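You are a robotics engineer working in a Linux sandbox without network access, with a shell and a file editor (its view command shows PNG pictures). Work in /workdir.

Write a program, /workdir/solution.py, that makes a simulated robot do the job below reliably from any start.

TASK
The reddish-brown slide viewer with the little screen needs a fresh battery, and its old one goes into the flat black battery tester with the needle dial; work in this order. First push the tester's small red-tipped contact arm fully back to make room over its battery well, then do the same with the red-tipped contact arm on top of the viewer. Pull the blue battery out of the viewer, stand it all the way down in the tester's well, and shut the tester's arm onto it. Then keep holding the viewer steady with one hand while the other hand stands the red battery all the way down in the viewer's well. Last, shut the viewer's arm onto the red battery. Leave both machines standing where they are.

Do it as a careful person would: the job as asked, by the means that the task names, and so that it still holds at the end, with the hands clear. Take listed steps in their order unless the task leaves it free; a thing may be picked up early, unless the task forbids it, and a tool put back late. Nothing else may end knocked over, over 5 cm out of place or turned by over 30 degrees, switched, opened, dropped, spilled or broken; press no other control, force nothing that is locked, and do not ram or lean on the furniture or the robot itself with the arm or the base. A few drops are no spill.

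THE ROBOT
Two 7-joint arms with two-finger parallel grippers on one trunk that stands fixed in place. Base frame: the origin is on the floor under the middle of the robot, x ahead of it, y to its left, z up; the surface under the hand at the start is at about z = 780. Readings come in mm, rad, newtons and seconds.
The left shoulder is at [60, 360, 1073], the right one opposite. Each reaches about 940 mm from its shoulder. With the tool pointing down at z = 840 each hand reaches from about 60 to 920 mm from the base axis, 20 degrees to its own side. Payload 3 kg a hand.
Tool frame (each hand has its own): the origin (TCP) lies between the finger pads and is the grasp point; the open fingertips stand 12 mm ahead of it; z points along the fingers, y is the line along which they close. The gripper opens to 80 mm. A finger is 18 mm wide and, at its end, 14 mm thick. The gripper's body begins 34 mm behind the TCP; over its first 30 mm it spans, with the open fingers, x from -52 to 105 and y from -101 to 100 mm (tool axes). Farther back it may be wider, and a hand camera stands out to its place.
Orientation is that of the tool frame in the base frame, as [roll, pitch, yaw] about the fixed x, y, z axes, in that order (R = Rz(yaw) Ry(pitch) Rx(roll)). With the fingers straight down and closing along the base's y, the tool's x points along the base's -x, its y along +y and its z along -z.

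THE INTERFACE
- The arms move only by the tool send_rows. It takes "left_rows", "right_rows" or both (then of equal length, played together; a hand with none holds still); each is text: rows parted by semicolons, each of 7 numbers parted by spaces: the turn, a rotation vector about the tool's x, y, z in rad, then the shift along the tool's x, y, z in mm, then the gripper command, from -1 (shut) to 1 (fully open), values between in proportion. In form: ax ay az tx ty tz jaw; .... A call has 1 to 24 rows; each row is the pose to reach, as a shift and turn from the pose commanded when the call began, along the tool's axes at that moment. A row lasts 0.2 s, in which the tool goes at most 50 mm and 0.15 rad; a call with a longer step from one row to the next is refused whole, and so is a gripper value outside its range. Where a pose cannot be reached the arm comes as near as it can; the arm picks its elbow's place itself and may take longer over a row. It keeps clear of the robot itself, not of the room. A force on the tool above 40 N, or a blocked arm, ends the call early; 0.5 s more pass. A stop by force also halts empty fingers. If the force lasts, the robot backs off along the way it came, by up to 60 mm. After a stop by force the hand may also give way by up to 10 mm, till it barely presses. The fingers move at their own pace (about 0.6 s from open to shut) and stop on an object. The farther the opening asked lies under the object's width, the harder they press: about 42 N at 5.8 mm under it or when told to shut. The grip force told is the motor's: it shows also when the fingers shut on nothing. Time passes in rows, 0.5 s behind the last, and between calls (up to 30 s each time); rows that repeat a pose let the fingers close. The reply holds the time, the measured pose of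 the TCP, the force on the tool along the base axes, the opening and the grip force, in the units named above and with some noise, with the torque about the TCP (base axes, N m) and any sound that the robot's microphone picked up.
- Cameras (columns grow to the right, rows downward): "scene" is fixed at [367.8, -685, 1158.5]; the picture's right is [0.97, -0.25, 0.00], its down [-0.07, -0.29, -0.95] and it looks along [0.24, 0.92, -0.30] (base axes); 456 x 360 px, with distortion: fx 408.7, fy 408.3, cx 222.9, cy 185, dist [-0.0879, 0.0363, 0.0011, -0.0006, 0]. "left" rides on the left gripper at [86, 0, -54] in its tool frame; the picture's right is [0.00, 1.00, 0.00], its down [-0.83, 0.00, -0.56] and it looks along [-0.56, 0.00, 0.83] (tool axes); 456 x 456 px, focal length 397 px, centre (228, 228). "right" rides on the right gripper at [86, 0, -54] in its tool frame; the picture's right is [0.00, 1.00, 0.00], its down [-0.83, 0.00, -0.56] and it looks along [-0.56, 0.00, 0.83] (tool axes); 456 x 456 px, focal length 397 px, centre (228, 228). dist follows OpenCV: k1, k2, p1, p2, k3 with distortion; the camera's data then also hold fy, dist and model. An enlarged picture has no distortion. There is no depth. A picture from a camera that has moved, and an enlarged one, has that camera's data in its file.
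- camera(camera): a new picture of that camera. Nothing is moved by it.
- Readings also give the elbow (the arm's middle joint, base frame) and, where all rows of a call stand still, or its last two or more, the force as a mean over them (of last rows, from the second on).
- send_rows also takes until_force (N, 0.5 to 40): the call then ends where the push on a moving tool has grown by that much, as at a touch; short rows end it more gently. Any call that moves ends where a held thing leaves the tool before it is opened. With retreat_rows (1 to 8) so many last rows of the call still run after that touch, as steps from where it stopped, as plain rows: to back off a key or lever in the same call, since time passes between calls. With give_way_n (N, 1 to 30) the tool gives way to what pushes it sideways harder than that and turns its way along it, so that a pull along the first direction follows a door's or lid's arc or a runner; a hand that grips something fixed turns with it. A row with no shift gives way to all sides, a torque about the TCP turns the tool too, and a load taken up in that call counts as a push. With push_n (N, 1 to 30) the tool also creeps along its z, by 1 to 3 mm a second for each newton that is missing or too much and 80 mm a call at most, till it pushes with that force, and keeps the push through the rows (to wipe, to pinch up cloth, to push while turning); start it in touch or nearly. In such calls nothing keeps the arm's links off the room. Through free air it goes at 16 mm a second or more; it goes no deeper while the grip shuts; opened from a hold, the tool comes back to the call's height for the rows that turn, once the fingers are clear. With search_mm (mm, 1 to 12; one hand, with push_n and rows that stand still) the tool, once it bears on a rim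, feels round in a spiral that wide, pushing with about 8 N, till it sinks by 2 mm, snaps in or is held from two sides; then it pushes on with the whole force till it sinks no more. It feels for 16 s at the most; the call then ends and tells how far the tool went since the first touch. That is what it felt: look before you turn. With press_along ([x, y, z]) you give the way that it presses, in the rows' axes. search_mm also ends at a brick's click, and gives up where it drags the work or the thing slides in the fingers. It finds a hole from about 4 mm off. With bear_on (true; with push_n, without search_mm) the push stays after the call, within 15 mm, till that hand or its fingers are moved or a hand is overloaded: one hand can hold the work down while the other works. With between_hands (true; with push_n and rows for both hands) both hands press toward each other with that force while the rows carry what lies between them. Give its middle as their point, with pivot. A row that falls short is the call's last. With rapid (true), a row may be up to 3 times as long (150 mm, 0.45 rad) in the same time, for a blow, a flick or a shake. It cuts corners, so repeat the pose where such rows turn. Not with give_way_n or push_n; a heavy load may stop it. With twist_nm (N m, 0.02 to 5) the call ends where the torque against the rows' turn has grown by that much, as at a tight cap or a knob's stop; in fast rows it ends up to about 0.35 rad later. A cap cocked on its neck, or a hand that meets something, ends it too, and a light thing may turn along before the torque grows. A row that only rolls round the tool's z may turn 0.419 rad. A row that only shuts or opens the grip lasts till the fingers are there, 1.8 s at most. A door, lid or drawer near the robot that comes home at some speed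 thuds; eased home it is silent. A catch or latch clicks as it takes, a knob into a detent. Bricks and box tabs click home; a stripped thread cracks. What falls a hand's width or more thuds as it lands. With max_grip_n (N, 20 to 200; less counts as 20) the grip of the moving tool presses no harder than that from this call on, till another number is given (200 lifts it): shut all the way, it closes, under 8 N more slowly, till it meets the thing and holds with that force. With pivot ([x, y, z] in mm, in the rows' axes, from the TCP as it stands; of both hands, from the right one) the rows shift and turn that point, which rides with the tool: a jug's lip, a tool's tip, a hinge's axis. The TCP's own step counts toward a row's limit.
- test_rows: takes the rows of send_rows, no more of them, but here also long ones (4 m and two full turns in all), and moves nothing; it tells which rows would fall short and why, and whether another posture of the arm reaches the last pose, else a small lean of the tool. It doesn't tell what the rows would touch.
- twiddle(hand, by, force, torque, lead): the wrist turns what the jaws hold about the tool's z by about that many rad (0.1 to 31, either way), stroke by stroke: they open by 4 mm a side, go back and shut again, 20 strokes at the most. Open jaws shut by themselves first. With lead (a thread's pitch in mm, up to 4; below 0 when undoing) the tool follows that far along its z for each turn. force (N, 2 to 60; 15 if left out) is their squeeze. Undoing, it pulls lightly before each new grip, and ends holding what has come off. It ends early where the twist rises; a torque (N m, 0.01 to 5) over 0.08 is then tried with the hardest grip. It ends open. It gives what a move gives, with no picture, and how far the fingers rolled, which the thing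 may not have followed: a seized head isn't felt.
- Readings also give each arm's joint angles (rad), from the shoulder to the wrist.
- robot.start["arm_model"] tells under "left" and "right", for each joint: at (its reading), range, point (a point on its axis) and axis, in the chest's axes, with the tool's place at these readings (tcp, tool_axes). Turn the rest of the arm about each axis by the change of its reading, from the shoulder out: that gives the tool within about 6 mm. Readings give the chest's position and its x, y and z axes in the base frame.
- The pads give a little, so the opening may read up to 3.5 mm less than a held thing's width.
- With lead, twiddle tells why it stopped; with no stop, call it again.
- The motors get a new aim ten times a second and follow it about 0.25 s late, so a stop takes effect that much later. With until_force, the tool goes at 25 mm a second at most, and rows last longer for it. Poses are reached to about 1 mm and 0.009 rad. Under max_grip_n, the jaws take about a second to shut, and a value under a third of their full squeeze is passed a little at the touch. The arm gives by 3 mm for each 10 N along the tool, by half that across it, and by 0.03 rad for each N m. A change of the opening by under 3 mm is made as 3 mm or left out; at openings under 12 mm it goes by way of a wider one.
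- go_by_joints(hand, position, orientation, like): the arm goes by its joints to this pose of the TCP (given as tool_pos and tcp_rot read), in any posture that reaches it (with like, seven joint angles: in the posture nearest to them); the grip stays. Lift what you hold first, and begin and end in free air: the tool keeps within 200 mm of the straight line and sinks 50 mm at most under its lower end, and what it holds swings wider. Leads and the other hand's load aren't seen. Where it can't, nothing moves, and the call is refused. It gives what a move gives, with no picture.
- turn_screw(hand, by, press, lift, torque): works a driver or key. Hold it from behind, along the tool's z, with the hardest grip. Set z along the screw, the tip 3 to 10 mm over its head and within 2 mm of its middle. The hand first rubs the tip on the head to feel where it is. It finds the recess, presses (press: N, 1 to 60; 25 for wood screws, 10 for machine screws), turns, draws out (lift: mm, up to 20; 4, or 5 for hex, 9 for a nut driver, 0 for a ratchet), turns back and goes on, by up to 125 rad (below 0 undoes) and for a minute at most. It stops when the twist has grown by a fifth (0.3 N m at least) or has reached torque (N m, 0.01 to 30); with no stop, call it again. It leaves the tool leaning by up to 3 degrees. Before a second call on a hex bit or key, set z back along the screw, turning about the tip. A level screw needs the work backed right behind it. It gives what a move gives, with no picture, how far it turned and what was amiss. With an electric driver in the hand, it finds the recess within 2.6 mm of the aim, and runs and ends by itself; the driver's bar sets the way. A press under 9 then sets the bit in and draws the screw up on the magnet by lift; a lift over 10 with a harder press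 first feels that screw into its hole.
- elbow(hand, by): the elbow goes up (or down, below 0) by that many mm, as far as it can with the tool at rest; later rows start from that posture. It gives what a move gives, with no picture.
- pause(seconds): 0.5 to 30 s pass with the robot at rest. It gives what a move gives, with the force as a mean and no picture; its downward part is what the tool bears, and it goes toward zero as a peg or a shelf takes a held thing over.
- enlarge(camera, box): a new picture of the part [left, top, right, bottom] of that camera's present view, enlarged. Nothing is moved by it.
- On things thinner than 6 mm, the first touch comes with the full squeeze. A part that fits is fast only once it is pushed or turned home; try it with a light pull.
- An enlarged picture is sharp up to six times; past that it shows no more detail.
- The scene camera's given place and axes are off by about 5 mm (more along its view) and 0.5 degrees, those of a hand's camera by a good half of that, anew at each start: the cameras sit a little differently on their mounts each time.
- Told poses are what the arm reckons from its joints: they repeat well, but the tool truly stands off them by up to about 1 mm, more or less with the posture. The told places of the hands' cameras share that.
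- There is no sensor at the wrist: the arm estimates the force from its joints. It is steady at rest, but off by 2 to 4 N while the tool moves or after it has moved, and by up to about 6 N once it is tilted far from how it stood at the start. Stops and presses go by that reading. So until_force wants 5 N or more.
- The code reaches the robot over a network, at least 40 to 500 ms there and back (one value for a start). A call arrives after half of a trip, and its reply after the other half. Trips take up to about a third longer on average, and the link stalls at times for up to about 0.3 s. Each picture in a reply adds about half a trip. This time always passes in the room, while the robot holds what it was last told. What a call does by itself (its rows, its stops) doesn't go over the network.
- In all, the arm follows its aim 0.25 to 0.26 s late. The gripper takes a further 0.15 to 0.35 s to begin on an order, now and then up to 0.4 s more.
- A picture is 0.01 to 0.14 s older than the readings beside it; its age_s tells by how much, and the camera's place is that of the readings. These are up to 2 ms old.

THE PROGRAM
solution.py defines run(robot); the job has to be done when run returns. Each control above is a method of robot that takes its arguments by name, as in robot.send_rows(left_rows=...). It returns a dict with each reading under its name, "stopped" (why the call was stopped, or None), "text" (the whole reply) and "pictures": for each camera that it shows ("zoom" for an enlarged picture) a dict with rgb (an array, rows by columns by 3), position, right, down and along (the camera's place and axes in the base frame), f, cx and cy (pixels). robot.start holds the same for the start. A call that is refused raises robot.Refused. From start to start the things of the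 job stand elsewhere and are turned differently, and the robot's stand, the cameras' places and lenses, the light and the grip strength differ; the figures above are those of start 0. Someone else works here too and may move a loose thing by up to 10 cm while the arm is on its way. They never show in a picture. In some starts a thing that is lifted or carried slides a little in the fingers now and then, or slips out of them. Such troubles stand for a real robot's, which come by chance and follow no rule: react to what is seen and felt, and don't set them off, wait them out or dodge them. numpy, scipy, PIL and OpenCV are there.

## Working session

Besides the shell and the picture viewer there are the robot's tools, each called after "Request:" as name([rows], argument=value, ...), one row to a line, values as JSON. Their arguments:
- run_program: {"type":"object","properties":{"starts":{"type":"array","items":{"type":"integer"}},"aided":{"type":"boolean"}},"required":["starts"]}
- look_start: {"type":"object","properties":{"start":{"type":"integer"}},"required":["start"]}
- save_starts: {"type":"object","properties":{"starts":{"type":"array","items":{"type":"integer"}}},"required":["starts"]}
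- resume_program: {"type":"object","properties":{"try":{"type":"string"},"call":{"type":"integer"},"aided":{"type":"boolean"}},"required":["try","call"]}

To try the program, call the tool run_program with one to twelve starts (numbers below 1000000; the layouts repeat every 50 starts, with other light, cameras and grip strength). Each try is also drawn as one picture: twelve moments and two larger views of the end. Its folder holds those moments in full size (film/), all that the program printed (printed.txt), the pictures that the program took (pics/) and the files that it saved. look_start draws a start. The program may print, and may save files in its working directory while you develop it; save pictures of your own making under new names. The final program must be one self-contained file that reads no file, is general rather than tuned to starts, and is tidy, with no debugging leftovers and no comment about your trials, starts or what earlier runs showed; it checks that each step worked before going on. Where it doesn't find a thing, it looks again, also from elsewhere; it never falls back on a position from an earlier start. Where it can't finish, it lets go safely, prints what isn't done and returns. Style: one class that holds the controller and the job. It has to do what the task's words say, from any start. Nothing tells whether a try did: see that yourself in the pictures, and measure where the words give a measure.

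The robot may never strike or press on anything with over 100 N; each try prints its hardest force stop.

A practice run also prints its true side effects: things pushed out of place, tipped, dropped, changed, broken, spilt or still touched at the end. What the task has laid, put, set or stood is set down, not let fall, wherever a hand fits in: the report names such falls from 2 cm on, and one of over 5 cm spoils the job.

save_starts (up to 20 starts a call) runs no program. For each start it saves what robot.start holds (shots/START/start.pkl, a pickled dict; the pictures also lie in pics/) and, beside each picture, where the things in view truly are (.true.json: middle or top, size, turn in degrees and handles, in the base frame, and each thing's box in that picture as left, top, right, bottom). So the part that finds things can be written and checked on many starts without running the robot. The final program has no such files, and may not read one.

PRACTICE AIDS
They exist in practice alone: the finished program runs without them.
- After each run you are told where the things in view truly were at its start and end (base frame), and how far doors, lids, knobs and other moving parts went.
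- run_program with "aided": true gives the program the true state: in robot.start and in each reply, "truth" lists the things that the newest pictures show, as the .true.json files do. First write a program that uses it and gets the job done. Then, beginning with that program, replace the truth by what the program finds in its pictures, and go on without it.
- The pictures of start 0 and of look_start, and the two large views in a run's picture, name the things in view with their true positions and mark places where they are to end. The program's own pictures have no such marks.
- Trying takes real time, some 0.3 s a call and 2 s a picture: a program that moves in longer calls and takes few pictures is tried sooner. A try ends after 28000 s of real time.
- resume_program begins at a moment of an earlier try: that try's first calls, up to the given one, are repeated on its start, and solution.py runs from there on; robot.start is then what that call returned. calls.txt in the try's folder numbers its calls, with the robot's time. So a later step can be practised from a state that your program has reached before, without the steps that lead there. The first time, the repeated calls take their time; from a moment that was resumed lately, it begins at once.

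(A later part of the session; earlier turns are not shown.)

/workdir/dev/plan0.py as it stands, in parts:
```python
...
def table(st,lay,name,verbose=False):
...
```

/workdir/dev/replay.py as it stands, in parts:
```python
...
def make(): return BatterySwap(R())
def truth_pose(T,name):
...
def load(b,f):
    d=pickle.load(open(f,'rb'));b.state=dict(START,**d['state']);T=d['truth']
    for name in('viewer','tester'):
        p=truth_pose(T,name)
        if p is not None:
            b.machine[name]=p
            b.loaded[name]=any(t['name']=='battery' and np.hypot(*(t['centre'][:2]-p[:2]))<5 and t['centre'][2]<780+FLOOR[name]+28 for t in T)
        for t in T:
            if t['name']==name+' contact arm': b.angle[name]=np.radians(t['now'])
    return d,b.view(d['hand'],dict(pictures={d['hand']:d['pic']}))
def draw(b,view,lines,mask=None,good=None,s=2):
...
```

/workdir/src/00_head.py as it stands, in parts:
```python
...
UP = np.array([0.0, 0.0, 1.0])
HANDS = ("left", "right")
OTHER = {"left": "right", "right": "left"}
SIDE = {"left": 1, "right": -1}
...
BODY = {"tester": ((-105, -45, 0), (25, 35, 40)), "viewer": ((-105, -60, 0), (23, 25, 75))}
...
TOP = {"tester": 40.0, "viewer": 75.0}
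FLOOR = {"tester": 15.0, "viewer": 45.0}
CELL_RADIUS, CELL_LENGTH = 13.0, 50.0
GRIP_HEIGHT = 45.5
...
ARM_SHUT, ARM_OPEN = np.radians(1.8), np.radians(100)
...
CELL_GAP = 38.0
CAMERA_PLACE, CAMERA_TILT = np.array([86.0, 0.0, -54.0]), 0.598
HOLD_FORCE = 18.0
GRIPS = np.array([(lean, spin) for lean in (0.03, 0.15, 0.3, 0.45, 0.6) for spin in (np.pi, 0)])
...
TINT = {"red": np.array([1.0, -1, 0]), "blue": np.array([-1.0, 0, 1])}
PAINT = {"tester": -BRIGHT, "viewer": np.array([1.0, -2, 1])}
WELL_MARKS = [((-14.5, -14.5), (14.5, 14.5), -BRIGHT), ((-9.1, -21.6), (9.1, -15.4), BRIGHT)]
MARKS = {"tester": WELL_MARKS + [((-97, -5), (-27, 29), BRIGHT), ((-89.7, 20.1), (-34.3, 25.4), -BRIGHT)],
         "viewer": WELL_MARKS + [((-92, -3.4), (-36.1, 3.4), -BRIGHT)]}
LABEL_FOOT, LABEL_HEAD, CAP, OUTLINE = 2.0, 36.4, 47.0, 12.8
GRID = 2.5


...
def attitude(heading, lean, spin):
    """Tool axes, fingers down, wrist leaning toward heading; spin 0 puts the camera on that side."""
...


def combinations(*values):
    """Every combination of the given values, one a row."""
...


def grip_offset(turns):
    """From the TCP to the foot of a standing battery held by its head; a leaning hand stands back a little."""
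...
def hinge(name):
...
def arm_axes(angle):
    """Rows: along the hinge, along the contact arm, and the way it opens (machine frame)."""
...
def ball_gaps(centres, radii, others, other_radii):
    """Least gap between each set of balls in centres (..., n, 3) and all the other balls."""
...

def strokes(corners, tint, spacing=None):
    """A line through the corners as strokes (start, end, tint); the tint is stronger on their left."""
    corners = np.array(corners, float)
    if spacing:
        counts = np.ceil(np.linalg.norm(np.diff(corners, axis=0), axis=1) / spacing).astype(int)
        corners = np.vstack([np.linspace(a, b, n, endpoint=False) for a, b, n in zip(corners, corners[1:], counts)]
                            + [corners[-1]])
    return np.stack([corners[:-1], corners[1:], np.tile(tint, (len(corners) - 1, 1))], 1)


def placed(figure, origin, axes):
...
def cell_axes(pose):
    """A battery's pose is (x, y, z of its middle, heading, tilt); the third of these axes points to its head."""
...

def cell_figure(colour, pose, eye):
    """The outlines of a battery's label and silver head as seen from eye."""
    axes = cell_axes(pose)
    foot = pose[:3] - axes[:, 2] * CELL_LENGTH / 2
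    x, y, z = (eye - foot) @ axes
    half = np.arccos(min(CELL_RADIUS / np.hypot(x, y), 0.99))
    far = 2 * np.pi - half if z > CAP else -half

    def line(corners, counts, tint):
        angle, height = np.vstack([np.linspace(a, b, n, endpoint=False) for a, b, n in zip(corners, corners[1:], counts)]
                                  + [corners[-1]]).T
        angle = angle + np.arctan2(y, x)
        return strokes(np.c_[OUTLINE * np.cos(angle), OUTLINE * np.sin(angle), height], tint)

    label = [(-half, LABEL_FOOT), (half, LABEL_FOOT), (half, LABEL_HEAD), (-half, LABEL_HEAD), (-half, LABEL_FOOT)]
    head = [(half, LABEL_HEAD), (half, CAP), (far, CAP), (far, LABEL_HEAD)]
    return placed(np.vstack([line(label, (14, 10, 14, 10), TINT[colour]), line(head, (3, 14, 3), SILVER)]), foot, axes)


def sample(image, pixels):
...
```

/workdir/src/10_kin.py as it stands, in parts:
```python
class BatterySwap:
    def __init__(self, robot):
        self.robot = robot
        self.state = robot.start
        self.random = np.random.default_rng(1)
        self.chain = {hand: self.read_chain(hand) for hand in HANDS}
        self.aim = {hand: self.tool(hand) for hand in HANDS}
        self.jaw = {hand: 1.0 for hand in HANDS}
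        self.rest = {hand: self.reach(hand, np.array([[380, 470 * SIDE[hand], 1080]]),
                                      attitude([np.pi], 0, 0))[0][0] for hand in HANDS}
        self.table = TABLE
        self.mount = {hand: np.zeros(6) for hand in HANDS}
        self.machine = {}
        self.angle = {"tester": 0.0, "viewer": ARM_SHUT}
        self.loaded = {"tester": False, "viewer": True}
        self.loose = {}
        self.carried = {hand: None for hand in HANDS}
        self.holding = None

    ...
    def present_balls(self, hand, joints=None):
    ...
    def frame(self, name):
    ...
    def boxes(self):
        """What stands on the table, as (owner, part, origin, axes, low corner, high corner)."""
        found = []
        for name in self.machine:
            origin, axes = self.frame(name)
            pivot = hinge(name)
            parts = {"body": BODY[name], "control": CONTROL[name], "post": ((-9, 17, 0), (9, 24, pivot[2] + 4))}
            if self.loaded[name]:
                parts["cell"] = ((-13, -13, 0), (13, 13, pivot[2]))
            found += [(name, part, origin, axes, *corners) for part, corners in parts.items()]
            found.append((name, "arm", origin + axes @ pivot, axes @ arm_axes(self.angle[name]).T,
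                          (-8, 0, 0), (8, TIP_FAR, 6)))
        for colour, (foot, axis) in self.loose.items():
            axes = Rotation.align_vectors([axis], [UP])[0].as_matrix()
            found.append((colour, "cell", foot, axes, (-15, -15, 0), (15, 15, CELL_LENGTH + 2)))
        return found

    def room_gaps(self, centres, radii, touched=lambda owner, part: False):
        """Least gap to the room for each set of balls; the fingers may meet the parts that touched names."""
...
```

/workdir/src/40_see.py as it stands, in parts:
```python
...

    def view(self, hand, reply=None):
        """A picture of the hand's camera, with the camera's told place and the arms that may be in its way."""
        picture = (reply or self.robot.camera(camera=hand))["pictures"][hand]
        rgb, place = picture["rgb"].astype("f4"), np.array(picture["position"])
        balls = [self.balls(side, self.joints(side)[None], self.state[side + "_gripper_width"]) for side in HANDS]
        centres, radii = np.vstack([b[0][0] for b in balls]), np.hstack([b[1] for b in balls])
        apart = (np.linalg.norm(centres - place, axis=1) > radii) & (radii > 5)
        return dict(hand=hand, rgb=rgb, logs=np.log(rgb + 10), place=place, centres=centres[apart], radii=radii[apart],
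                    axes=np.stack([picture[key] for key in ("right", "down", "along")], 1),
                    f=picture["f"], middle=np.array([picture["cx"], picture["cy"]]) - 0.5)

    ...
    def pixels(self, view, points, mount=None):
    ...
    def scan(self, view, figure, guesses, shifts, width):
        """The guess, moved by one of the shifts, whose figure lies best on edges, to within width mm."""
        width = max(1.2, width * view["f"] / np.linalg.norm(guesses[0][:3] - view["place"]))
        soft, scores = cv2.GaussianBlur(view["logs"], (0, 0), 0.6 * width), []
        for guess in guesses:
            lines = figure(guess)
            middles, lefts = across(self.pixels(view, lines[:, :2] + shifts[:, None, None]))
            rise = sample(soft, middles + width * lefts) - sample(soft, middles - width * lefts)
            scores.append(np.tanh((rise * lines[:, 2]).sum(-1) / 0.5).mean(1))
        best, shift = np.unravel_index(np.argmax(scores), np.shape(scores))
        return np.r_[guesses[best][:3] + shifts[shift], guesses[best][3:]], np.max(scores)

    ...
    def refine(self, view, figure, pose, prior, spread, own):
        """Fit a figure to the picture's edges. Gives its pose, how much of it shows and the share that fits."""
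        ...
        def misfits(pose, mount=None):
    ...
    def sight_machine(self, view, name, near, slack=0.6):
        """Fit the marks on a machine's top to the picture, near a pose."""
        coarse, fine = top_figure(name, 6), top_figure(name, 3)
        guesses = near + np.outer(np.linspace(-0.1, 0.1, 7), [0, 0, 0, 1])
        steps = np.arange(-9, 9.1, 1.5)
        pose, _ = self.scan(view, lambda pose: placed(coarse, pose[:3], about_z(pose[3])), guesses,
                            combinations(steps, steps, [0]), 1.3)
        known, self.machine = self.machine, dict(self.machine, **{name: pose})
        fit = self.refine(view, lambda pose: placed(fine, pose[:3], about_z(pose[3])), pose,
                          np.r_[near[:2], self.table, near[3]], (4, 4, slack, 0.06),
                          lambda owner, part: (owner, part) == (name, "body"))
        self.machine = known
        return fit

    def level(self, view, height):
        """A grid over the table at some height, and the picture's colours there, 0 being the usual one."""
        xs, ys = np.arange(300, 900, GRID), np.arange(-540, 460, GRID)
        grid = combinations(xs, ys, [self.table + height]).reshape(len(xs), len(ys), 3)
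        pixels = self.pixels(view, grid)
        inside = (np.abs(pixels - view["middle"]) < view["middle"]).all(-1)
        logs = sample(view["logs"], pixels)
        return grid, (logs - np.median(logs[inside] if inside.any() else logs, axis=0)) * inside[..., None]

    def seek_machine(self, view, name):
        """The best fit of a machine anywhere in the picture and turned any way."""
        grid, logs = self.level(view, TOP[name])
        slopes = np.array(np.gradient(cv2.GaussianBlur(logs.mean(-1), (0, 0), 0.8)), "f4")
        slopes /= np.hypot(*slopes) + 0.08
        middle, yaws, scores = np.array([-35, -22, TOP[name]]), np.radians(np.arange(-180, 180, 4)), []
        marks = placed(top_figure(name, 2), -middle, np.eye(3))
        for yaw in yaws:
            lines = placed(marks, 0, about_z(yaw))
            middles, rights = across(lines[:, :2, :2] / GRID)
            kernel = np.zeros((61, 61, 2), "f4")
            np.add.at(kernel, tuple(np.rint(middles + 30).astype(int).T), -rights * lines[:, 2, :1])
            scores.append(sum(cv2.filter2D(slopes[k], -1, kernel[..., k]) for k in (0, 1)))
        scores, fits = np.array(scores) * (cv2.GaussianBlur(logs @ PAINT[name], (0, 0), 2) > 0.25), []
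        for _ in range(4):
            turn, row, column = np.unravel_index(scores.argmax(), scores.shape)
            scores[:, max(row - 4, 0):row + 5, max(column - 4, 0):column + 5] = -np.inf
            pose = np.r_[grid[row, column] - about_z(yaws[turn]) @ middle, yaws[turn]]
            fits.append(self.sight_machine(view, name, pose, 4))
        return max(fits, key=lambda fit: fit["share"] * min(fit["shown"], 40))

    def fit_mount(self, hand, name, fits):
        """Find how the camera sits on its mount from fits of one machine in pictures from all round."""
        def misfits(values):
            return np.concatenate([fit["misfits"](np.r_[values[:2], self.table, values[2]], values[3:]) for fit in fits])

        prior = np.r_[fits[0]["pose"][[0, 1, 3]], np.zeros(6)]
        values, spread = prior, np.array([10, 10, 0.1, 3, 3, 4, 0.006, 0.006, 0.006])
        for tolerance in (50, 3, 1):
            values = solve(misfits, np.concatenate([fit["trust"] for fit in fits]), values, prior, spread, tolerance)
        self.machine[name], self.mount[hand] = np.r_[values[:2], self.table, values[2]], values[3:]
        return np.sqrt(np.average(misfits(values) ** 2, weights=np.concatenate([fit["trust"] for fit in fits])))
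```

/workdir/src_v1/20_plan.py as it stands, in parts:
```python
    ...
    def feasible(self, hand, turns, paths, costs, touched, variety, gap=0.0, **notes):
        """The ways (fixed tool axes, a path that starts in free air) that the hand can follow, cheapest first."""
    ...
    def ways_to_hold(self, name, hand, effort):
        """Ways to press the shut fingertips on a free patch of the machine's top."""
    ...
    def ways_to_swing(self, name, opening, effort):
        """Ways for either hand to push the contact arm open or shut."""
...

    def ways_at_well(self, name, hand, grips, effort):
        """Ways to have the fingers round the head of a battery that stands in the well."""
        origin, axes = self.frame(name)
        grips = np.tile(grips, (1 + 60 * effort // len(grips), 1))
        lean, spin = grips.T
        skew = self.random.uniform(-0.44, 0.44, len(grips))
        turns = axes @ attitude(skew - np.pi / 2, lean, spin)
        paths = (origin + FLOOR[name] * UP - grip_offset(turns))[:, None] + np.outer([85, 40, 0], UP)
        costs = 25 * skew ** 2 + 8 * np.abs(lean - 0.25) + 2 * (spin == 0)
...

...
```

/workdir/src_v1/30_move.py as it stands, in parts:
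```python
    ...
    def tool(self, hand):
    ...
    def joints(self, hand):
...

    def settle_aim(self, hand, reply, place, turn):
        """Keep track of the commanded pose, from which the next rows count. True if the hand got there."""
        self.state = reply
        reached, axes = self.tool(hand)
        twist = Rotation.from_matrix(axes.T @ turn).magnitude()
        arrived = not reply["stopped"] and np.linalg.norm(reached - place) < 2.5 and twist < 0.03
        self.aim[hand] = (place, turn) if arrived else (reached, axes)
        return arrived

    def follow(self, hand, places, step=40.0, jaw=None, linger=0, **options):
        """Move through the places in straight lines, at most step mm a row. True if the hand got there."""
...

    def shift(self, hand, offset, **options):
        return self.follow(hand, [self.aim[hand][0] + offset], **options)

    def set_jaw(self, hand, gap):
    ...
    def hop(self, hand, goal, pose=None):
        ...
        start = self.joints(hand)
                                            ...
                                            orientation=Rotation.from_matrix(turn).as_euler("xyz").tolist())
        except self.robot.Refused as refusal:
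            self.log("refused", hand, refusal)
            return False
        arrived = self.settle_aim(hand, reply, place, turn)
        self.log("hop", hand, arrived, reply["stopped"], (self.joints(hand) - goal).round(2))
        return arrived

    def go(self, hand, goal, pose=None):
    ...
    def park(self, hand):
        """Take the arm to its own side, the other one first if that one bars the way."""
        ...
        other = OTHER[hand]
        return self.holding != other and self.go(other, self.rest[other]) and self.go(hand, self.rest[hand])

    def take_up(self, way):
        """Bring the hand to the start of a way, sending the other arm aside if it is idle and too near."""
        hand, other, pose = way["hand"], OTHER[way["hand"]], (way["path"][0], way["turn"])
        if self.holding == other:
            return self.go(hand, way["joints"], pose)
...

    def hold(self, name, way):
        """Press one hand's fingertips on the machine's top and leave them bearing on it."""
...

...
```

```bash
cd /workdir && python3 - <<'E'
import re
def sub(f,a,b,n=1):
    s=open(f).read();assert a in s,(f,a);open(f,'w').write(s.replace(a,b) if n==0 else s.replace(a,b,n))
H,K,P,M='src/00_head.py','src/10_kin.py','src/20_plan.py','src/30_move.py'
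sub(H,"LABEL_FOOT, LABEL_HEAD, CAP, OUTLINE = 2.0, 36.4, 47.0, 12.8","LABEL_FOOT, LABEL_HEAD, CAP, OUTLINE = 3.0, 36.9, 47.8, 12.65")
sub(H,"GRID = 2.5\n",'''TIP_CORNERS = np.array([(x, y, z) for x in (-8, 8) for y in (28, 41) for z in (0.2, 4.4)])
GRID = 2.5
LOOKOUTS = [("right", 590, -190), ("left", 590, 140), ("right", 440, -330), ("left", 440, 260), ("right", 450, -30),
            ("right", 700, -300), ("left", 700, 30)]
NUDGES = [(0, 0, 0), (0, 1.3, 0), (0, -1.3, 0), (1.3, 0, 0), (-1.3, 0, 0), (0, 2.6, 0), (0, -2.6, 0)]
''')
sub(H,'''def strokes(''','''def cheapest(ways):
    return sorted(ways, key=lambda way: way["cost"])


def favour(ways, others):
    """The ways, of which those are made dear that share their hand and grip with none of the others."""
    shared = {(way["hand"], *way["grip"]) for way in others}
    return [dict(way, cost=way["cost"] + 40 * ((way["hand"], *way["grip"]) not in shared)) for way in ways]


def strokes(''')
sub(H,'''def cell_figure(''','''def cell_pose(foot, axis):
    return np.r_[foot + axis * CELL_LENGTH / 2, np.arctan2(axis[1], axis[0]), np.arccos(np.clip(axis[2], -1, 1))]


def cell_ends(pose):
    """A battery's foot and the direction to its head."""
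    axis = cell_axes(pose)[:, 2]
    return pose[:3] - axis * CELL_LENGTH / 2, axis


def cell_figure(''')
sub(H,'''    axes = cell_axes(pose)
    foot = pose[:3] - axes[:, 2] * CELL_LENGTH / 2
''','''    axes, foot = cell_axes(pose), cell_ends(pose)[0]
''')
open(H,'a').write('''

def trusted(fit, shown=25, share=0.55):
    return fit["shown"] >= shown and fit["share"] >= share
''')
sub(K,'self.loaded = {"tester": False, "viewer": True}','self.loaded = {"tester": None, "viewer": "blue"}')
sub(K,'''        for colour, (foot, axis) in self.loose.items():
            axes = Rotation.align_vectors([axis], [UP])[0].as_matrix()
            found.append((colour, "cell", foot, axes, (-15, -15, 0), (15, 15, CELL_LENGTH + 2)))
        return found''','''        return found + [(colour, "cell", pose[:3], cell_axes(pose), (-15, -15, -25), (15, 15, 27))
                        for colour, pose in self.loose.items()]''')
s=open(P).read()
s=re.sub(r",\s*tag=np\.c_\[[^\n]*\]\)\]",")]",s);s=re.sub(r",\s*tag=np\.c_\[[^\n]*\]\)",")",s)
s=s.replace("0.2 * effort ** 0.7)","0.2 * effort ** 0.7, name=np.full(len(spots), name))")
i=s.index("    def ways_at_well(")
s=s[:i]+'''    def ways_at_well(self, name, effort):
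        """Ways to have the fingers round the head of a battery that stands in the well; the carried one, if any."""
        origin, axes = self.frame(name)
        carrier, grips = self.carrier(), GRIPS
        if carrier:
            foot, axis = self.carried[carrier]
            if -foot @ axis < GRIP_HEIGHT - 4:
                return []
            lean = np.arctan2(axis[0], -axis[2])
            grips = np.array([(lean, np.pi), (-lean, 0)])
        grips = np.tile(grips, (90 * effort // len(grips), 1))
        lean, spin = grips.T
        skew = self.random.uniform(-0.44, 0.44, len(grips))
        turns = axes @ attitude(skew - np.pi / 2, lean, spin)
        places = origin + FLOOR[name] * UP - (turns @ foot if carrier else grip_offset(turns))
        costs = 25 * skew ** 2 + 8 * np.abs(lean - 0.25) + 2 * (spin == 0)
        return [way for hand in ([carrier] if carrier else HANDS) for way in self.feasible(
            hand, turns, places[:, None] + np.outer([85, 40, 0], UP), costs,
            lambda owner, part: owner == name and part != "control", 0.15 * effort ** 0.7, CELL_GAP, grip=grips)]

    def ways_to_pick(self, colour):
        """Ways to grip a loose battery: a standing one by its head, a lying one across it or else by its ends."""
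        pose = self.loose[colour]
        foot, axis = cell_ends(pose)
        if axis[2] > 0.5:
            grips = np.tile(GRIPS, (30, 1))
            turns = attitude(self.random.uniform(0, 2 * np.pi, len(grips)), *grips.T)
            kinds = [(turns, foot - grip_offset(turns), grips, 0, 56)]
        else:
            grips = np.c_[self.random.uniform(0.3, 0.9, 200), self.random.choice([0, np.pi], 200)]
            places = foot + np.outer(self.random.uniform(30, 44, 200), axis) + 4 * UP
            kinds = [(attitude(pose[3], *grips.T), places, grips, 0, 48),
                     (attitude(pose[3] + np.pi / 2, [0, 0], [0, np.pi]), pose[:3] + np.outer([4, 4], UP), grips, 30, 70)]
        return [dict(way, gap=gap) for hand in HANDS for turns, places, grips, cost, gap in kinds for way in self.feasible(
            hand, turns, places[:, None] + np.outer([85, 40, 0], UP), np.full(len(turns), cost),
            lambda owner, part: owner == colour, 0.1, gap, grip=grips)]

    def ways_to_set_down(self, hand, foot, axis):
        """Ways to put a battery (tool frame) on a free patch of the table, upright unless it is held by its ends."""
        upright = abs(axis[1]) < 0.5
        x, y, heading = self.random.uniform((420, -250, 0), (620, 250, 2 * np.pi), (400, 3)).T
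        spots = np.c_[x, y, np.full(len(x), self.table + (0 if upright else CELL_RADIUS))]
        room = self.room_gaps(spots[:, None], np.zeros(1), lambda owner, part: owner == "table")
        turns = attitude(heading, np.arctan2(axis[0], -axis[2]) if upright else 0, np.pi)
        paths = (spots - turns @ foot)[:, None] + np.outer([85, 40, 0], UP)
        return self.feasible(hand, turns, paths, 0.02 * np.abs(y) + 0.3 * np.maximum(110 - room, 0),
                             lambda owner, part: False, 0.15, 70)

    def pair_up(self, name, ways_for):
        """The best of the ways together with a hold of the other hand that leaves it room, or (None, None)."""
        best, chosen = np.inf, (None, None)
        for effort in (1, 5):
            holds = {}
            for way in cheapest(ways_for(effort)):
                if way["cost"] >= best:
                    break
                hand = OTHER[way["hand"]]
                if hand not in holds:
                    holds[hand] = self.ways_to_hold(name, hand, effort) + [self.holding] * self.holds(hand, name)
                options = [hold for hold in holds[hand] if hold["cost"] + way["cost"] < best]
                if not options:
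                    continue
                centres, radii = np.stack([hold["balls"][-1] for hold in options]), options[0]["radii"]
                near = np.flatnonzero(ball_gaps(centres[:, ::4], radii[::4], way["balls"][-1], way["radii"]) > 8)
                for i, gap in zip(near, ball_gaps(centres[near], radii, way["balls"], way["radii"])):
                    cost = way["cost"] + options[i]["cost"] + max(28 - gap, 0)
                    if gap > 8 and cost < best:
                        best, chosen = cost, (way, options[i])
            if best < 22:
                break
        return chosen

'''
open(P,'w').write(s)
sub(M,'''        self.state = reply
        reached''','''        self.state = reply
        for side in HANDS:
            if reply[side + "_gripper_width"] < 1.5 * CELL_RADIUS:
                self.carried[side] = None
        reached''')
sub(M,'''    def settle_aim(''','''    def carrier(self):
        return next((hand for hand in HANDS if self.carried[hand]), None)

    def holds(self, hand, name=None):
        """Whether the hand bears on a machine, or on the one named."""
        return bool(self.holding) and self.holding["hand"] == hand and name in (None, self.holding["name"])

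    def settle_aim(''')
sub(M,'''    def shift(self, hand, offset, **options):
        return self.follow(hand, [self.aim[hand][0] + offset], **options)
''','''    def rise(self, hand, height):
        """Take the tool straight up to a height, slowly at first."""
        place = self.aim[hand][0]
        lift = max(height - place[2], 0)
        return self.follow(hand, place + np.outer([0.4, 1], UP) * lift, step=[9, 25])
''')
sub(M,'''        except self.robot.Refused as refusal:
            self.log("refused", hand, refusal)
            return False
        arrived = self.settle_aim(hand, reply, place, turn)
        self.log("hop", hand, arrived, reply["stopped"], (self.joints(hand) - goal).round(2))
        return arrived
''','''        except self.robot.Refused:
            return False
        return self.settle_aim(hand, reply, place, turn)
''')
sub(M,"return self.holding != other and","return not self.holds(other) and")
sub(M,"if self.holding == other:","if self.holds(other):")
s=open(M).read();i=s.index("    def hold(self")
s=s[:i]+'''    def hold(self, way):
        """Press one hand's fingertips on a machine's top and leave them bearing on it."""
        hand, name = way["hand"], way["name"]
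        self.set_jaw(hand, 0)
        spot = way["path"][-1] - self.machine[name][:3]
        if not (self.take_up(way) and self.check_machine(self.view(hand), name)):
            return False
        spot = spot + self.machine[name][:3]
        self.holding = dict(way, cost=0)
        self.follow(hand, [spot + 20 * UP], step=30)
        self.follow(hand, [spot + 5 * UP, spot - 5 * UP], step=[5, 2.5], until_force=7)
        if abs(self.tool(hand)[0][2] - spot[2]) > 3.5:
            return False
        self.follow(hand, [], linger=4, push_n=HOLD_FORCE, bear_on=True, press_along=(-way["turn"][2]).tolist())
        self.holding["balls"] = self.present_balls(hand)[0]
        return self.still_held()

    def still_held(self):
        return bool(self.holding) and self.state[self.holding["hand"] + "_wrist_force"][2] > 0.4 * HOLD_FORCE

    def let_go(self):
        if self.holding:
            hand, height, self.holding = self.holding["hand"], self.holding["path"][0, 2], None
            self.aim[hand] = self.tool(hand)
            self.rise(hand, height)

'''
open(M,'w').write(s)
V='src/40_see.py'
sub(V,'''    def view(self, hand, reply=None):''','''    def view(self, hand):''')
sub(V,'''(reply or self.robot.camera(camera=hand))["pictures"][hand]''','''self.robot.camera(camera=hand)["pictures"][hand]''')
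sub(V,'''        """A grid over the table at some height, and the picture's colours there, 0 being the usual one."""''','''        """A grid over the table at some height, the picture's colours there, and which of them it shows."""''')
sub(V,'''        logs = sample(view["logs"], pixels)
        return grid, (logs - np.median(logs[inside] if inside.any() else logs, axis=0)) * inside[..., None]
''','''        return grid, sample(view["logs"], pixels), inside
''')
sub(V,'''        grid, logs = self.level(view, TOP[name])
''','''        grid, logs, inside = self.level(view, TOP[name])
        if not inside.any():
            return dict(shown=0, share=0.0)
        logs = (logs - np.median(logs[inside], axis=0)) * inside[..., None]
''')
sub(V,"return np.r_[guesses[best][:3] + shifts[shift], guesses[best][3:]], np.max(scores)","return np.r_[guesses[best][:3] + shifts[shift], guesses[best][3:]]")
sub(V,"pose, _ = self.scan(","pose = self.scan(")
sub(V,'''        return np.sqrt(np.average(misfits(values) ** 2, weights=np.concatenate([fit["trust"] for fit in fits])))
''','')
open(V,'a').write('''    def sight_arm(self, view, name):
        """Fit the red tip of a machine's contact arm to the picture; the pose's last value is the arm's angle."""
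        origin, axes = self.frame(name)

        def corners(pose):
            return pose[:3] + TIP_CORNERS @ arm_axes(pose[3]) @ axes.T

        def outline(pose):
            hull = cv2.convexHull(self.pixels(view, corners(pose)).astype("f4"), clockwise=True, returnPoints=False)
            return np.append(hull, hull[0])

        guesses = [np.r_[origin + axes @ hinge(name), angle] for angle in np.radians(np.arange(-2, 104, 1.5))]
        pose = self.scan(view, lambda pose: strokes(corners(pose)[outline(pose)], TINT["red"], 2), guesses,
                         np.zeros((1, 3)), 0.7)
        lines = placed(strokes(TIP_CORNERS[outline(pose)], TINT["red"], 2), 0, np.eye(3))
        fit = self.refine(view, lambda pose: placed(lines, pose[:3], axes @ arm_axes(pose[3]).T), pose, pose,
                          (0.1, 0.1, 0.1, 0.1), lambda owner, part: (owner, part) == (name, "arm"))
        tips = self.pixels(view, np.array([corners(fit["pose"] + [0, 0, 0, turn]).mean(0) for turn in (0, 0.05)]))
        return dict(fit, telling=np.linalg.norm(tips[1] - tips[0]))

    def sight_cell(self, view, colour, guesses, shifts, spread, owner=None):
        """Fit a battery to the picture, starting from the best of the guesses and shifts."""
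        eye = self.eye(view)[0]

        def figure(pose):
            return cell_figure(colour, pose, eye)

        pose = self.scan(view, figure, guesses, shifts, 1.2)
        return self.refine(view, figure, pose, pose, spread, lambda whose, part: part == "cell" and whose in (colour, owner))

    def sight_loose(self, view, colour, near):
        """Fit a battery that stands or lies close to a pose."""
        steps, lying = np.arange(-12, 12.1, 1.5), near[4] > 1
        guesses = near + np.outer(np.linspace(-0.3, 0.3, 7) if lying else [0], [0, 0, 0, 1, 0])
        return self.sight_cell(view, colour, guesses, combinations(steps, steps, [0]), (4, 4, 0.5, 0.1 * lying, 0))

    def sight_in_well(self, view, colour, name):
        steps = np.arange(-2, 2.1, 1)
        return self.sight_cell(view, colour, [cell_pose(self.frame(name)[0] + FLOOR[name] * UP, UP)],
                               combinations(steps, steps, [0]), (1, 1, 0.5, 0, 0), name)

    def sight_load(self, view, colour):
        """Fit the battery in the camera's own hand, where it may have slid and turned between the fingers."""
        tcp, turn = self.tool(view["hand"])
        foot, axis = self.carried[view["hand"]] @ turn.T
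        ahead = np.cross(turn[:, 1], UP)
        heading, tilt, guesses = np.arctan2(ahead[1], ahead[0]), np.arctan2(axis @ ahead, axis[2]), []
        for angle in np.linspace(-0.3, 0.3, 13):
            middle = Rotation.from_rotvec(angle * turn[:, 1]).apply(foot + axis * CELL_LENGTH / 2)
            guesses.append(np.r_[tcp + middle, heading, tilt + angle])
        shifts = combinations(np.arange(-9, 9.1, 1.5), np.arange(-12, 6.1, 2), [-0.6, 0.6]) @ [ahead, UP, turn[:, 1]]
        return self.sight_cell(view, colour, guesses, shifts, (3, 3, 3, 0, 0.1))

    def support(self, place):
        """The height above the table of what lies beneath a place."""
        for name in self.machine:
            origin, axes = self.frame(name)
            local = ((place - origin) @ axes)[:2]
            if (local > BODY[name][0][:2]).all() and (local < BODY[name][1][:2]).all():
                return TOP[name]
        return 0.0

    def seek_cell(self, view, colour):
        """The best fit of a battery that stands or lies anywhere on the table or on a machine."""
        grid, logs, inside = self.level(view, 18)
        amount = cv2.GaussianBlur(np.clip(logs @ TINT[colour] - VIVID[colour], 0, 0.4) * inside, (0, 0), 2)
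        eye, steps, fits = self.eye(view)[0], np.arange(-15, 15.1, 2), [dict(shown=0, share=0.0)]
        while amount.max() > 0.03 and len(fits) < 20:
            spot = grid.reshape(-1, 3)[amount.argmax()]
            amount[np.linalg.norm(grid - spot, axis=-1) < 28] = 0
            for height in (0, *TOP.values()):
                x, y, z = spot + (eye - spot) * height / (eye - spot)[2]
                if self.support(np.array([x, y, z])) == height:
                    standing = [np.array([x, y, self.table + height + CELL_LENGTH / 2, 0, 0])]
                    lying = [np.array([x, y, self.table + height + CELL_RADIUS, heading, np.pi / 2])
                             for heading in np.radians(np.arange(0, 360, 12))]
                    fits += [self.sight_cell(view, colour, guesses, combinations(steps, steps, [0]), (4, 4, 1.5, turn, 0))
                             for guesses, turn in ((standing, 0), (lying, 0.1))]
        return max(fits, key=lambda fit: fit["share"] * min(fit["shown"], 25))

''')
sub(V,'''        foot, axis = self.carried[view["hand"]] @ turn.T''','''        foot, axis = np.array(self.carried[view["hand"]]) @ turn.T''')
sub(V,'''placed(strokes(TIP_CORNERS[outline(pose)], TINT["red"], 2), 0, np.eye(3))''','''strokes(TIP_CORNERS[outline(pose)], TINT["red"], 2)''')
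sub(H,'PAINT = {','VIVID = {"red": 0.85, "blue": 0.3}\nPAINT = {')
sub('dev/replay.py',"    return d,b.view(d['hand'],dict(pictures={d['hand']:d['pic']}))","    b.robot.camera=lambda camera:dict(pictures={camera:d['pic']})\n    return d,b.view(d['hand'])")
E
cat > src/50_look.py <<'E'
    # ---------------------------------------------------------------- looking

    def face(self, hand, name):
        """Point the fingers down at a machine from a little way off, which also shows it to the hand's camera."""
        origin, axes = self.frame(name)
        heading, lean = self.random.uniform((0, 0), (2 * np.pi, 0.5), (60, 2)).T
        turns = attitude(heading, lean, np.pi)
        places = origin + axes @ [-30, -8, TOP[name]] - 130 * turns[:, :, 2]
        ways = self.feasible(hand, turns, places[:, None], 20 * lean, lambda owner, part: False, 0.1, 80)
        return any(self.take_up(way) for way in ways[:4])

    def overlook(self, hand, x, y):
        """Hold the hand's camera high above a place on the table, looking straight down."""
        swivel = np.linspace(-1.5, 1.5, 7)
        turns = attitude(np.pi + swivel, CAMERA_TILT, np.pi)
        places = np.array([x, y, self.table + 480]) - turns @ CAMERA_PLACE
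        ways = self.feasible(hand, turns, places[:, None], 18 * np.abs(swivel), lambda owner, part: False, 0, 80)
        return any(self.take_up(way) for way in ways[:2])

    def hands_for(self, name):
        return sorted(HANDS, key=lambda hand: -SIDE[hand] * self.machine[name][1])

    def looks(self):
        """Pictures from where the hands are, from over each open and empty well, and from high above the table."""
        self.let_go()
        yield from map(self.view, HANDS)
        for name in list(self.machine):
            if self.is_open(name) and not self.loaded[name]:
                hand = next((hand for hand in self.hands_for(name) if self.face(hand, name)), None)
                if hand:
                    yield self.view(hand)
        for hand, x, y in LOOKOUTS:
            if self.overlook(hand, x, y):
                yield self.view(hand)

    def find_machines(self, *names):
        missing = list(names)
        for view in self.looks():
            for name in missing.copy():
                fit = self.seek_machine(view, name)
                if trusted(fit, 40, 0.7):
                    self.machine[name] = np.r_[fit["pose"][:2], self.table, fit["pose"][3]]
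                    missing.remove(name)
            if not missing:
                return
        raise RuntimeError(f"the {missing[0]} is nowhere to be seen")

    def find_cell(self, colour):
        for view in self.looks():
            for name in self.machine:
                if self.is_open(name) and not self.loaded[name] and self.in_well(view, colour, name):
                    self.loaded[name] = colour
                    return
            fit = self.seek_cell(view, colour)
            if trusted(fit):
                self.loose[colour] = fit["pose"]
                return
        raise RuntimeError(f"the {colour} battery is nowhere to be seen")

    def calibrate(self, hand):
        """Roll the hand above a machine and work out from three pictures how its camera is mounted."""
        low, high = self.chain[hand]["low"][6], self.chain[hand]["high"][6]
        for name in ("tester", "tester", "viewer", "viewer"):
            if self.face(hand, name):
                posture, fits = self.joints(hand), []
                rolls = (low + high) / 2 + np.array([-1.9, 0, 1.9])
                for roll in rolls if posture[6] < rolls[1] else rolls[::-1]:
                    way = np.r_[posture[:6], roll]
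                    if self.go(hand, way) or self.park(OTHER[hand]) and self.go(hand, way):
                        fits.append(self.sight_machine(self.view(hand), name, self.machine[name], 4))
                if sum(trusted(fit, 40) for fit in fits) == 3:
                    return self.fit_mount(hand, name, fits)
                self.find_machines(name)
        raise RuntimeError(f"the {hand} camera gets no clear view of either machine")

    def check_machine(self, view, name):
        """Correct the machine's pose by the picture. False if it has moved so that plans have to be made anew."""
        known = self.machine[name]
        way = self.eye(view)[0] - known[:3] - TOP[name] * UP
        if way[2] < 0.45 * np.linalg.norm(way):
            return True
        fit = self.sight_machine(view, name, known)
        if fit["shown"] < 20:
            return True
        if not trusted(fit, 20):
            self.find_machines(name)
            return False
        self.machine[name] = fit["pose"]
        return np.linalg.norm(fit["pose"][:2] - known[:2]) < 8 and abs(fit["pose"][3] - known[3]) < 0.08

    def check_arm(self, hand, name):
        """Read the contact arm's angle from a picture that shows it well."""
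        for _ in range(4):
            view = self.view(hand)
            if self.check_machine(view, name):
                fit = self.sight_arm(view, name)
                if trusted(fit, 10, 0.45) and fit["telling"] > 1.2:
                    self.angle[name] = fit["pose"][3]
                    return
            if not self.face(hand, name):
                self.let_go()
                hand = next((hand for hand in self.hands_for(name) if self.face(hand, name)), hand)
        raise RuntimeError(f"the {name}'s contact arm can't be made out")

    def check_load(self, view, colour):
        """Correct the carried battery's place in the hand by the picture. True if it is there and upright."""
        hand = view["hand"]
        if not self.carried[hand]:
            return False
        fit = self.sight_load(view, colour)
        tcp, turn = self.tool(hand)
        if trusted(fit, 30, 0.45):
            foot, axis = cell_ends(fit["pose"])
            self.carried[hand] = ((foot - tcp) @ turn, axis @ turn)
        return turn[2] @ self.carried[hand][1] > np.cos(0.05)

    def in_well(self, view, colour, name):
        return trusted(self.sight_in_well(view, colour, name), 12, 0.45)

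    def is_open(self, name):
        return self.angle[name] > ARM_OPEN - 0.07

    def is_shut(self, name):
        return self.angle[name] < ARM_SHUT + 0.04

E
cat > src/60_job.py <<'E'
    # ---------------------------------------------------------------- the job

    def engage(self, name, ways_for, gap, steady=True):
        """Bring a hand to the start of one of the ways, with the other one holding the machine steady, or None."""
        if not (steady and self.still_held()):
            self.let_go()
        way, hold = self.pair_up(name, ways_for) if steady else (next(iter(cheapest(ways_for(2))), None), None)
        if hold is not self.holding:
            self.let_go()
        if way and (hold is self.holding or self.hold(hold)):
            if not self.carried[way["hand"]]:
                self.set_jaw(way["hand"], gap)
            if self.take_up(way):
                return way
        self.let_go()
        return None

    def swing(self, name, opening):
        """Push the machine's contact arm fully back, or shut it onto the battery, harder with each attempt."""
        presses = 0
        for _ in range(8):
            way = self.engage(name, lambda effort: self.ways_to_swing(name, opening, effort), 0)
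            if not (way and self.check_machine(self.view(way["hand"]), name)):
                continue
            hand, (origin, axes) = way["hand"], self.frame(name)
            path = origin + (self.opening_path if opening else self.shutting_path)(name, axes.T @ way["turn"]) @ axes.T
            onward = axes @ (arm_axes(ARM_OPEN)[2] if opening else -UP)
            depth, force = (2 * presses, 8) if opening else (8 + 3 * presses, 14 + 7 * presses)
            if self.follow(hand, path[1:-1], step=[30, 6] + [9] * 8):
                self.follow(hand, [path[-1] + depth * onward], step=2, until_force=force)
                presses = min(presses + 1, 2)
            back = self.aim[hand][0] - 10 * onward
            self.follow(hand, [back, back + (20 if opening else 40) * UP - 25 * way["turn"][:, 2]], step=[10, 30])
            self.angle[name] = ARM_OPEN if opening else ARM_SHUT
            self.check_arm(hand, name)
            if (self.is_open if opening else self.is_shut)(name):
                self.angle[name] = ARM_OPEN if opening else ARM_SHUT
                return
        raise RuntimeError(f"the {name}'s contact arm would not {'open' if opening else 'shut'}")

    def grasp(self, hand, pose, height):
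        """Close the fingers on the battery at a pose and lift it to a height."""
        self.set_jaw(hand, 0)
        (tcp, turn), (foot, axis) = self.tool(hand), cell_ends(pose)
        if self.state[hand + "_gripper_width"] > 1.5 * CELL_RADIUS:
            self.carried[hand] = ((foot - tcp) @ turn, axis @ turn)
        if not self.rise(hand, height):
            self.rise(hand, height)

    def release(self, hand, gap, height):
        self.carried[hand] = None
        self.set_jaw(hand, gap)
        self.rise(hand, height)

    def pull(self, source, name):
        """Take the battery out of one machine's well, with a grip that suits the named machine too."""
        onward = self.ways_at_well(name, 2)
        way = self.engage(source, lambda effort: favour(self.ways_at_well(source, effort), onward), CELL_GAP)
        if way and self.check_machine(self.view(way["hand"]), source):
            hand, foot = way["hand"], self.frame(source)[0] + FLOOR[source] * UP
            place = foot - grip_offset(way["turn"])
            self.follow(hand, [place + 70 * UP, place + 30 * UP], step=25)
            if self.follow(hand, [place], step=5, until_force=10):
                self.grasp(hand, cell_pose(foot, UP), way["path"][0, 2])
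            else:
                self.rise(hand, way["path"][0, 2])
            self.loaded[source] = None

    def pick(self, colour, name):
        """Take up a loose battery, if it stands with a grip that suits the named machine, watching it on the way down."""
        self.let_go()
        pose, ways = self.loose[colour], self.ways_to_pick(colour)
        foot, axis = cell_ends(pose)
        if axis[2] > 0.5:
            goal, _ = self.pair_up(name, lambda effort: favour(self.ways_at_well(name, effort), ways))
            ways = cheapest(favour(ways, [goal] if goal else []))
        else:
            ways = (way for way in cheapest(ways) if self.ways_to_set_down(
                way["hand"], (foot - way["path"][-1]) @ way["turn"], axis @ way["turn"]))
        way = next(iter(ways), None)
        if not way:
            self.loose.pop(colour)
            return
        hand, height = way["hand"], way["path"][0, 2]
        self.set_jaw(hand, way["gap"])
        if not self.take_up(way):
            return
        for above in (32, 0, None):
            fit = self.sight_loose(self.view(hand), colour, self.loose[colour])
            if not trusted(fit, 20, 0.4):
                self.loose.pop(colour)
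                break
            self.loose[colour] = fit["pose"]
            place = way["path"][-1] + fit["pose"][:3] - pose[:3]
            if np.linalg.norm(fit["pose"][:3] - pose[:3]) > 12 or abs(fit["pose"][3] - pose[3]) > 0.15:
                break
            if above is None:
                if np.linalg.norm(place - self.tool(hand)[0]) < 5:
                    return self.grasp(hand, self.loose.pop(colour), height)
            elif not self.follow(hand, [place + above * UP], step=5, until_force=10):
                break
        self.rise(hand, height)

    def set_down(self, hand, colour):
        """Put the carried battery on a free patch of the table."""
        self.let_go()
        for _ in range(4):
            ways = self.ways_to_set_down(hand, *self.carried[hand]) if self.carried[hand] else []
            if not (ways and self.take_up(ways[0]) and self.carried[hand]):
                continue
            by_ends = abs(self.carried[hand][1][1]) > 0.5
            if by_ends or self.check_load(self.view(hand), colour):
                (place, turn), (foot, axis) = self.aim[hand], self.carried[hand]
                lowest = place[2] + turn[2] @ foot - self.table - CELL_RADIUS * by_ends
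                self.follow(hand, place - np.outer([lowest - 8, lowest + 4], UP), step=[5, 2], until_force=7)
                self.loose[colour] = cell_pose(self.tool(hand)[0] + turn @ foot, turn @ axis)
                self.loose[colour][[2, 4]] = (self.table + CELL_RADIUS, np.pi / 2) if by_ends else (self.table + CELL_LENGTH / 2, 0)
                self.release(hand, 70 if by_ends else 48, place[2])
                return

    def lower(self, hand, colour, name):
        """Stand the carried battery all the way down in the well beneath it and let go; on the rim, try a little aside."""
        height, depth = self.aim[hand][0][2], TOP[name] - FLOOR[name]

        def seat():
            origin, axes = self.frame(name)
            foot, axis = self.carried[hand]
            return origin + axes @ nudge + (FLOOR[name] + 10) * UP - self.aim[hand][1] @ (foot + 10 * axis)

        for nudge in NUDGES:
            view = self.view(hand)
            if not (self.check_machine(view, name) and self.check_load(view, colour)):
                return False
            place = seat()
            above = self.follow(hand, place + np.outer([78, depth + 6], UP), step=5, until_force=8)
            if above and self.check_load(self.view(hand), colour) and (name == "tester" or self.still_held()):
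                if np.linalg.norm(seat() - place) > 1.2:
                    place = seat()
                self.follow(hand, place + np.outer([depth + 4, depth - 4, 4, -4], UP), step=[3, 2, 5, 2], until_force=7)
                if self.carried[hand] and self.tool(hand)[0][2] < place[2] + 6:
                    self.release(hand, CELL_GAP, height)
                    return True
            self.rise(hand, height)
            if name == "viewer" and not self.still_held():
                return False
        return False

    def insert(self, hand, colour, name):
        """Stand the carried battery in the machine's well; if that fails, on the table, to be gripped afresh."""
        for _ in range(4):
            if not self.carried[hand]:
                return False
            way = self.engage(name, lambda effort: self.ways_at_well(name, effort), 0, name == "viewer")
            if way and self.lower(hand, colour, name):
                view = self.view(hand)
                if self.check_machine(view, name) and self.in_well(view, colour, name):
                    self.loaded[name] = colour
                else:
                    self.find_cell(colour)
                return self.loaded[name] == colour
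        self.set_down(hand, colour)
        return False

    def bring(self, colour, name):
        """Get a battery from wherever it is into the machine's well."""
        for _ in range(20):
            source = next((source for source in self.loaded if self.loaded[source] == colour), None)
            if self.carrier():
                if self.insert(self.carrier(), colour, name):
                    return
            elif source:
                self.pull(source, name)
            elif colour in self.loose:
                self.pick(colour, name)
            else:
                self.find_cell(colour)
        raise RuntimeError(f"the {colour} battery would not go into the {name}")

    def survey(self):
        self.find_machines("viewer", "tester")
        self.find_cell("red")
        for hand in ("left", "right"):
            self.calibrate(hand)

    def stand_clear(self, colour):
        """Put down what is still carried and take both hands away."""
        self.let_go()
        if self.carrier():
            self.set_down(self.carrier(), colour)
        for hand in sorted(HANDS, key=lambda hand: -self.tool(hand)[0][2]):
            self.park(hand)

    def work(self):
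        steps = [("find the machines and the red battery", self.survey),
                 ("push the tester's contact arm back", lambda: self.swing("tester", True)),
                 ("push the viewer's contact arm back", lambda: self.swing("viewer", True)),
                 ("move the blue battery into the tester", lambda: self.bring("blue", "tester")),
                 ("shut the tester's contact arm", lambda: self.swing("tester", False)),
                 ("stand the red battery in the viewer", lambda: self.bring("red", "viewer")),
                 ("shut the viewer's contact arm", lambda: self.swing("viewer", False))]
        try:
            while steps:
                steps[0][1]()
                steps.pop(0)
        except (RuntimeError, self.robot.Refused) as trouble:
            print(f"Stopped: {trouble}. Not done: {'; '.join(words for words, _ in steps)}.")
        self.stand_clear("red" if self.loaded["tester"] else "blue")
E
./mk.sh; cd dev; cat > t_all.py <<'E'
from replay import *
import collections
M=pickle.load(open('mounts.pkl','rb'));O=collections.defaultdict(list)
for run in sorted(glob.glob('/workdir/runs/011_*'))[int(sys.argv[1])::2]:
    for f in sorted(glob.glob(run+'/*.pkl')):
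        b=make();b.mount=M[run];d,v=load(b,f);name,tag,hand=d['name'],d['tag'],d['hand'];col='red' if int(f.split('/')[-1][:2])>22 else 'blue';key=f[14:-4]
        b.carried[hand]=d['carried'];tcp,T=b.tool(hand);Bs=[t for t in d['truth'] if t['name']=='battery' and t['centre'][0]<795]
        if name in MARKS and truth_pose(d['truth'],name) is not None and tag!='calib':
            p=b.machine[name];way=b.eye(v)[0]-p[:3]-TOP[name]*UP;fit=b.sight_machine(v,name,p)
            if way[2]>.45*np.linalg.norm(way):
                e=fit['pose']-p;O['M '+name+' '+tag].append((fit['shown'],fit['share'],np.hypot(*e[:2]),e[2],np.degrees(e[3]),key));
                if trusted(fit,20): b.machine[name]=fit['pose']
            if tag=='after' and any(t['name']==name+' contact arm' for t in d['truth']):
                fit=b.sight_arm(v,name);O[f'A {name} {b.angle[name]>1}'].append((fit['shown'],fit['share'],np.degrees(fit['pose'][3]-b.angle[name]),fit['telling'],0,key))
            if tag in('placed','before','after') and b.angle[name]>1 and not d['carried']:
                fit=b.sight_in_well(v,'blue' if name=='tester' or col=='blue' else 'red',name);O[f'W {name} {b.loaded[name]}'].append((fit['shown'],fit['share'],0,0,0,key))
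        if d['carried'] and d['state'][hand+'_gripper_width']>20 and tag in('lifted','before','rim'):
            B=min(Bs,key=lambda t:np.linalg.norm(t['centre']-tcp));fit=b.sight_load(v,col);e=fit['pose'][:3]-B['centre'];ah=np.cross(T[:,1],UP)
            O[f'L {col} {tag}'].append((fit['shown'],fit['share'],e@ah,e[2],abs(np.degrees(fit['pose'][4]))-B['tilt'] if B['tilt'] else np.degrees(fit['pose'][4]),key))
        if name=='red' or tag=='survey':
            B=[t for t in Bs if t['centre'][2]<810];b.machine={k:p for k,p in b.machine.items()};fit=b.seek_cell(v,'red')
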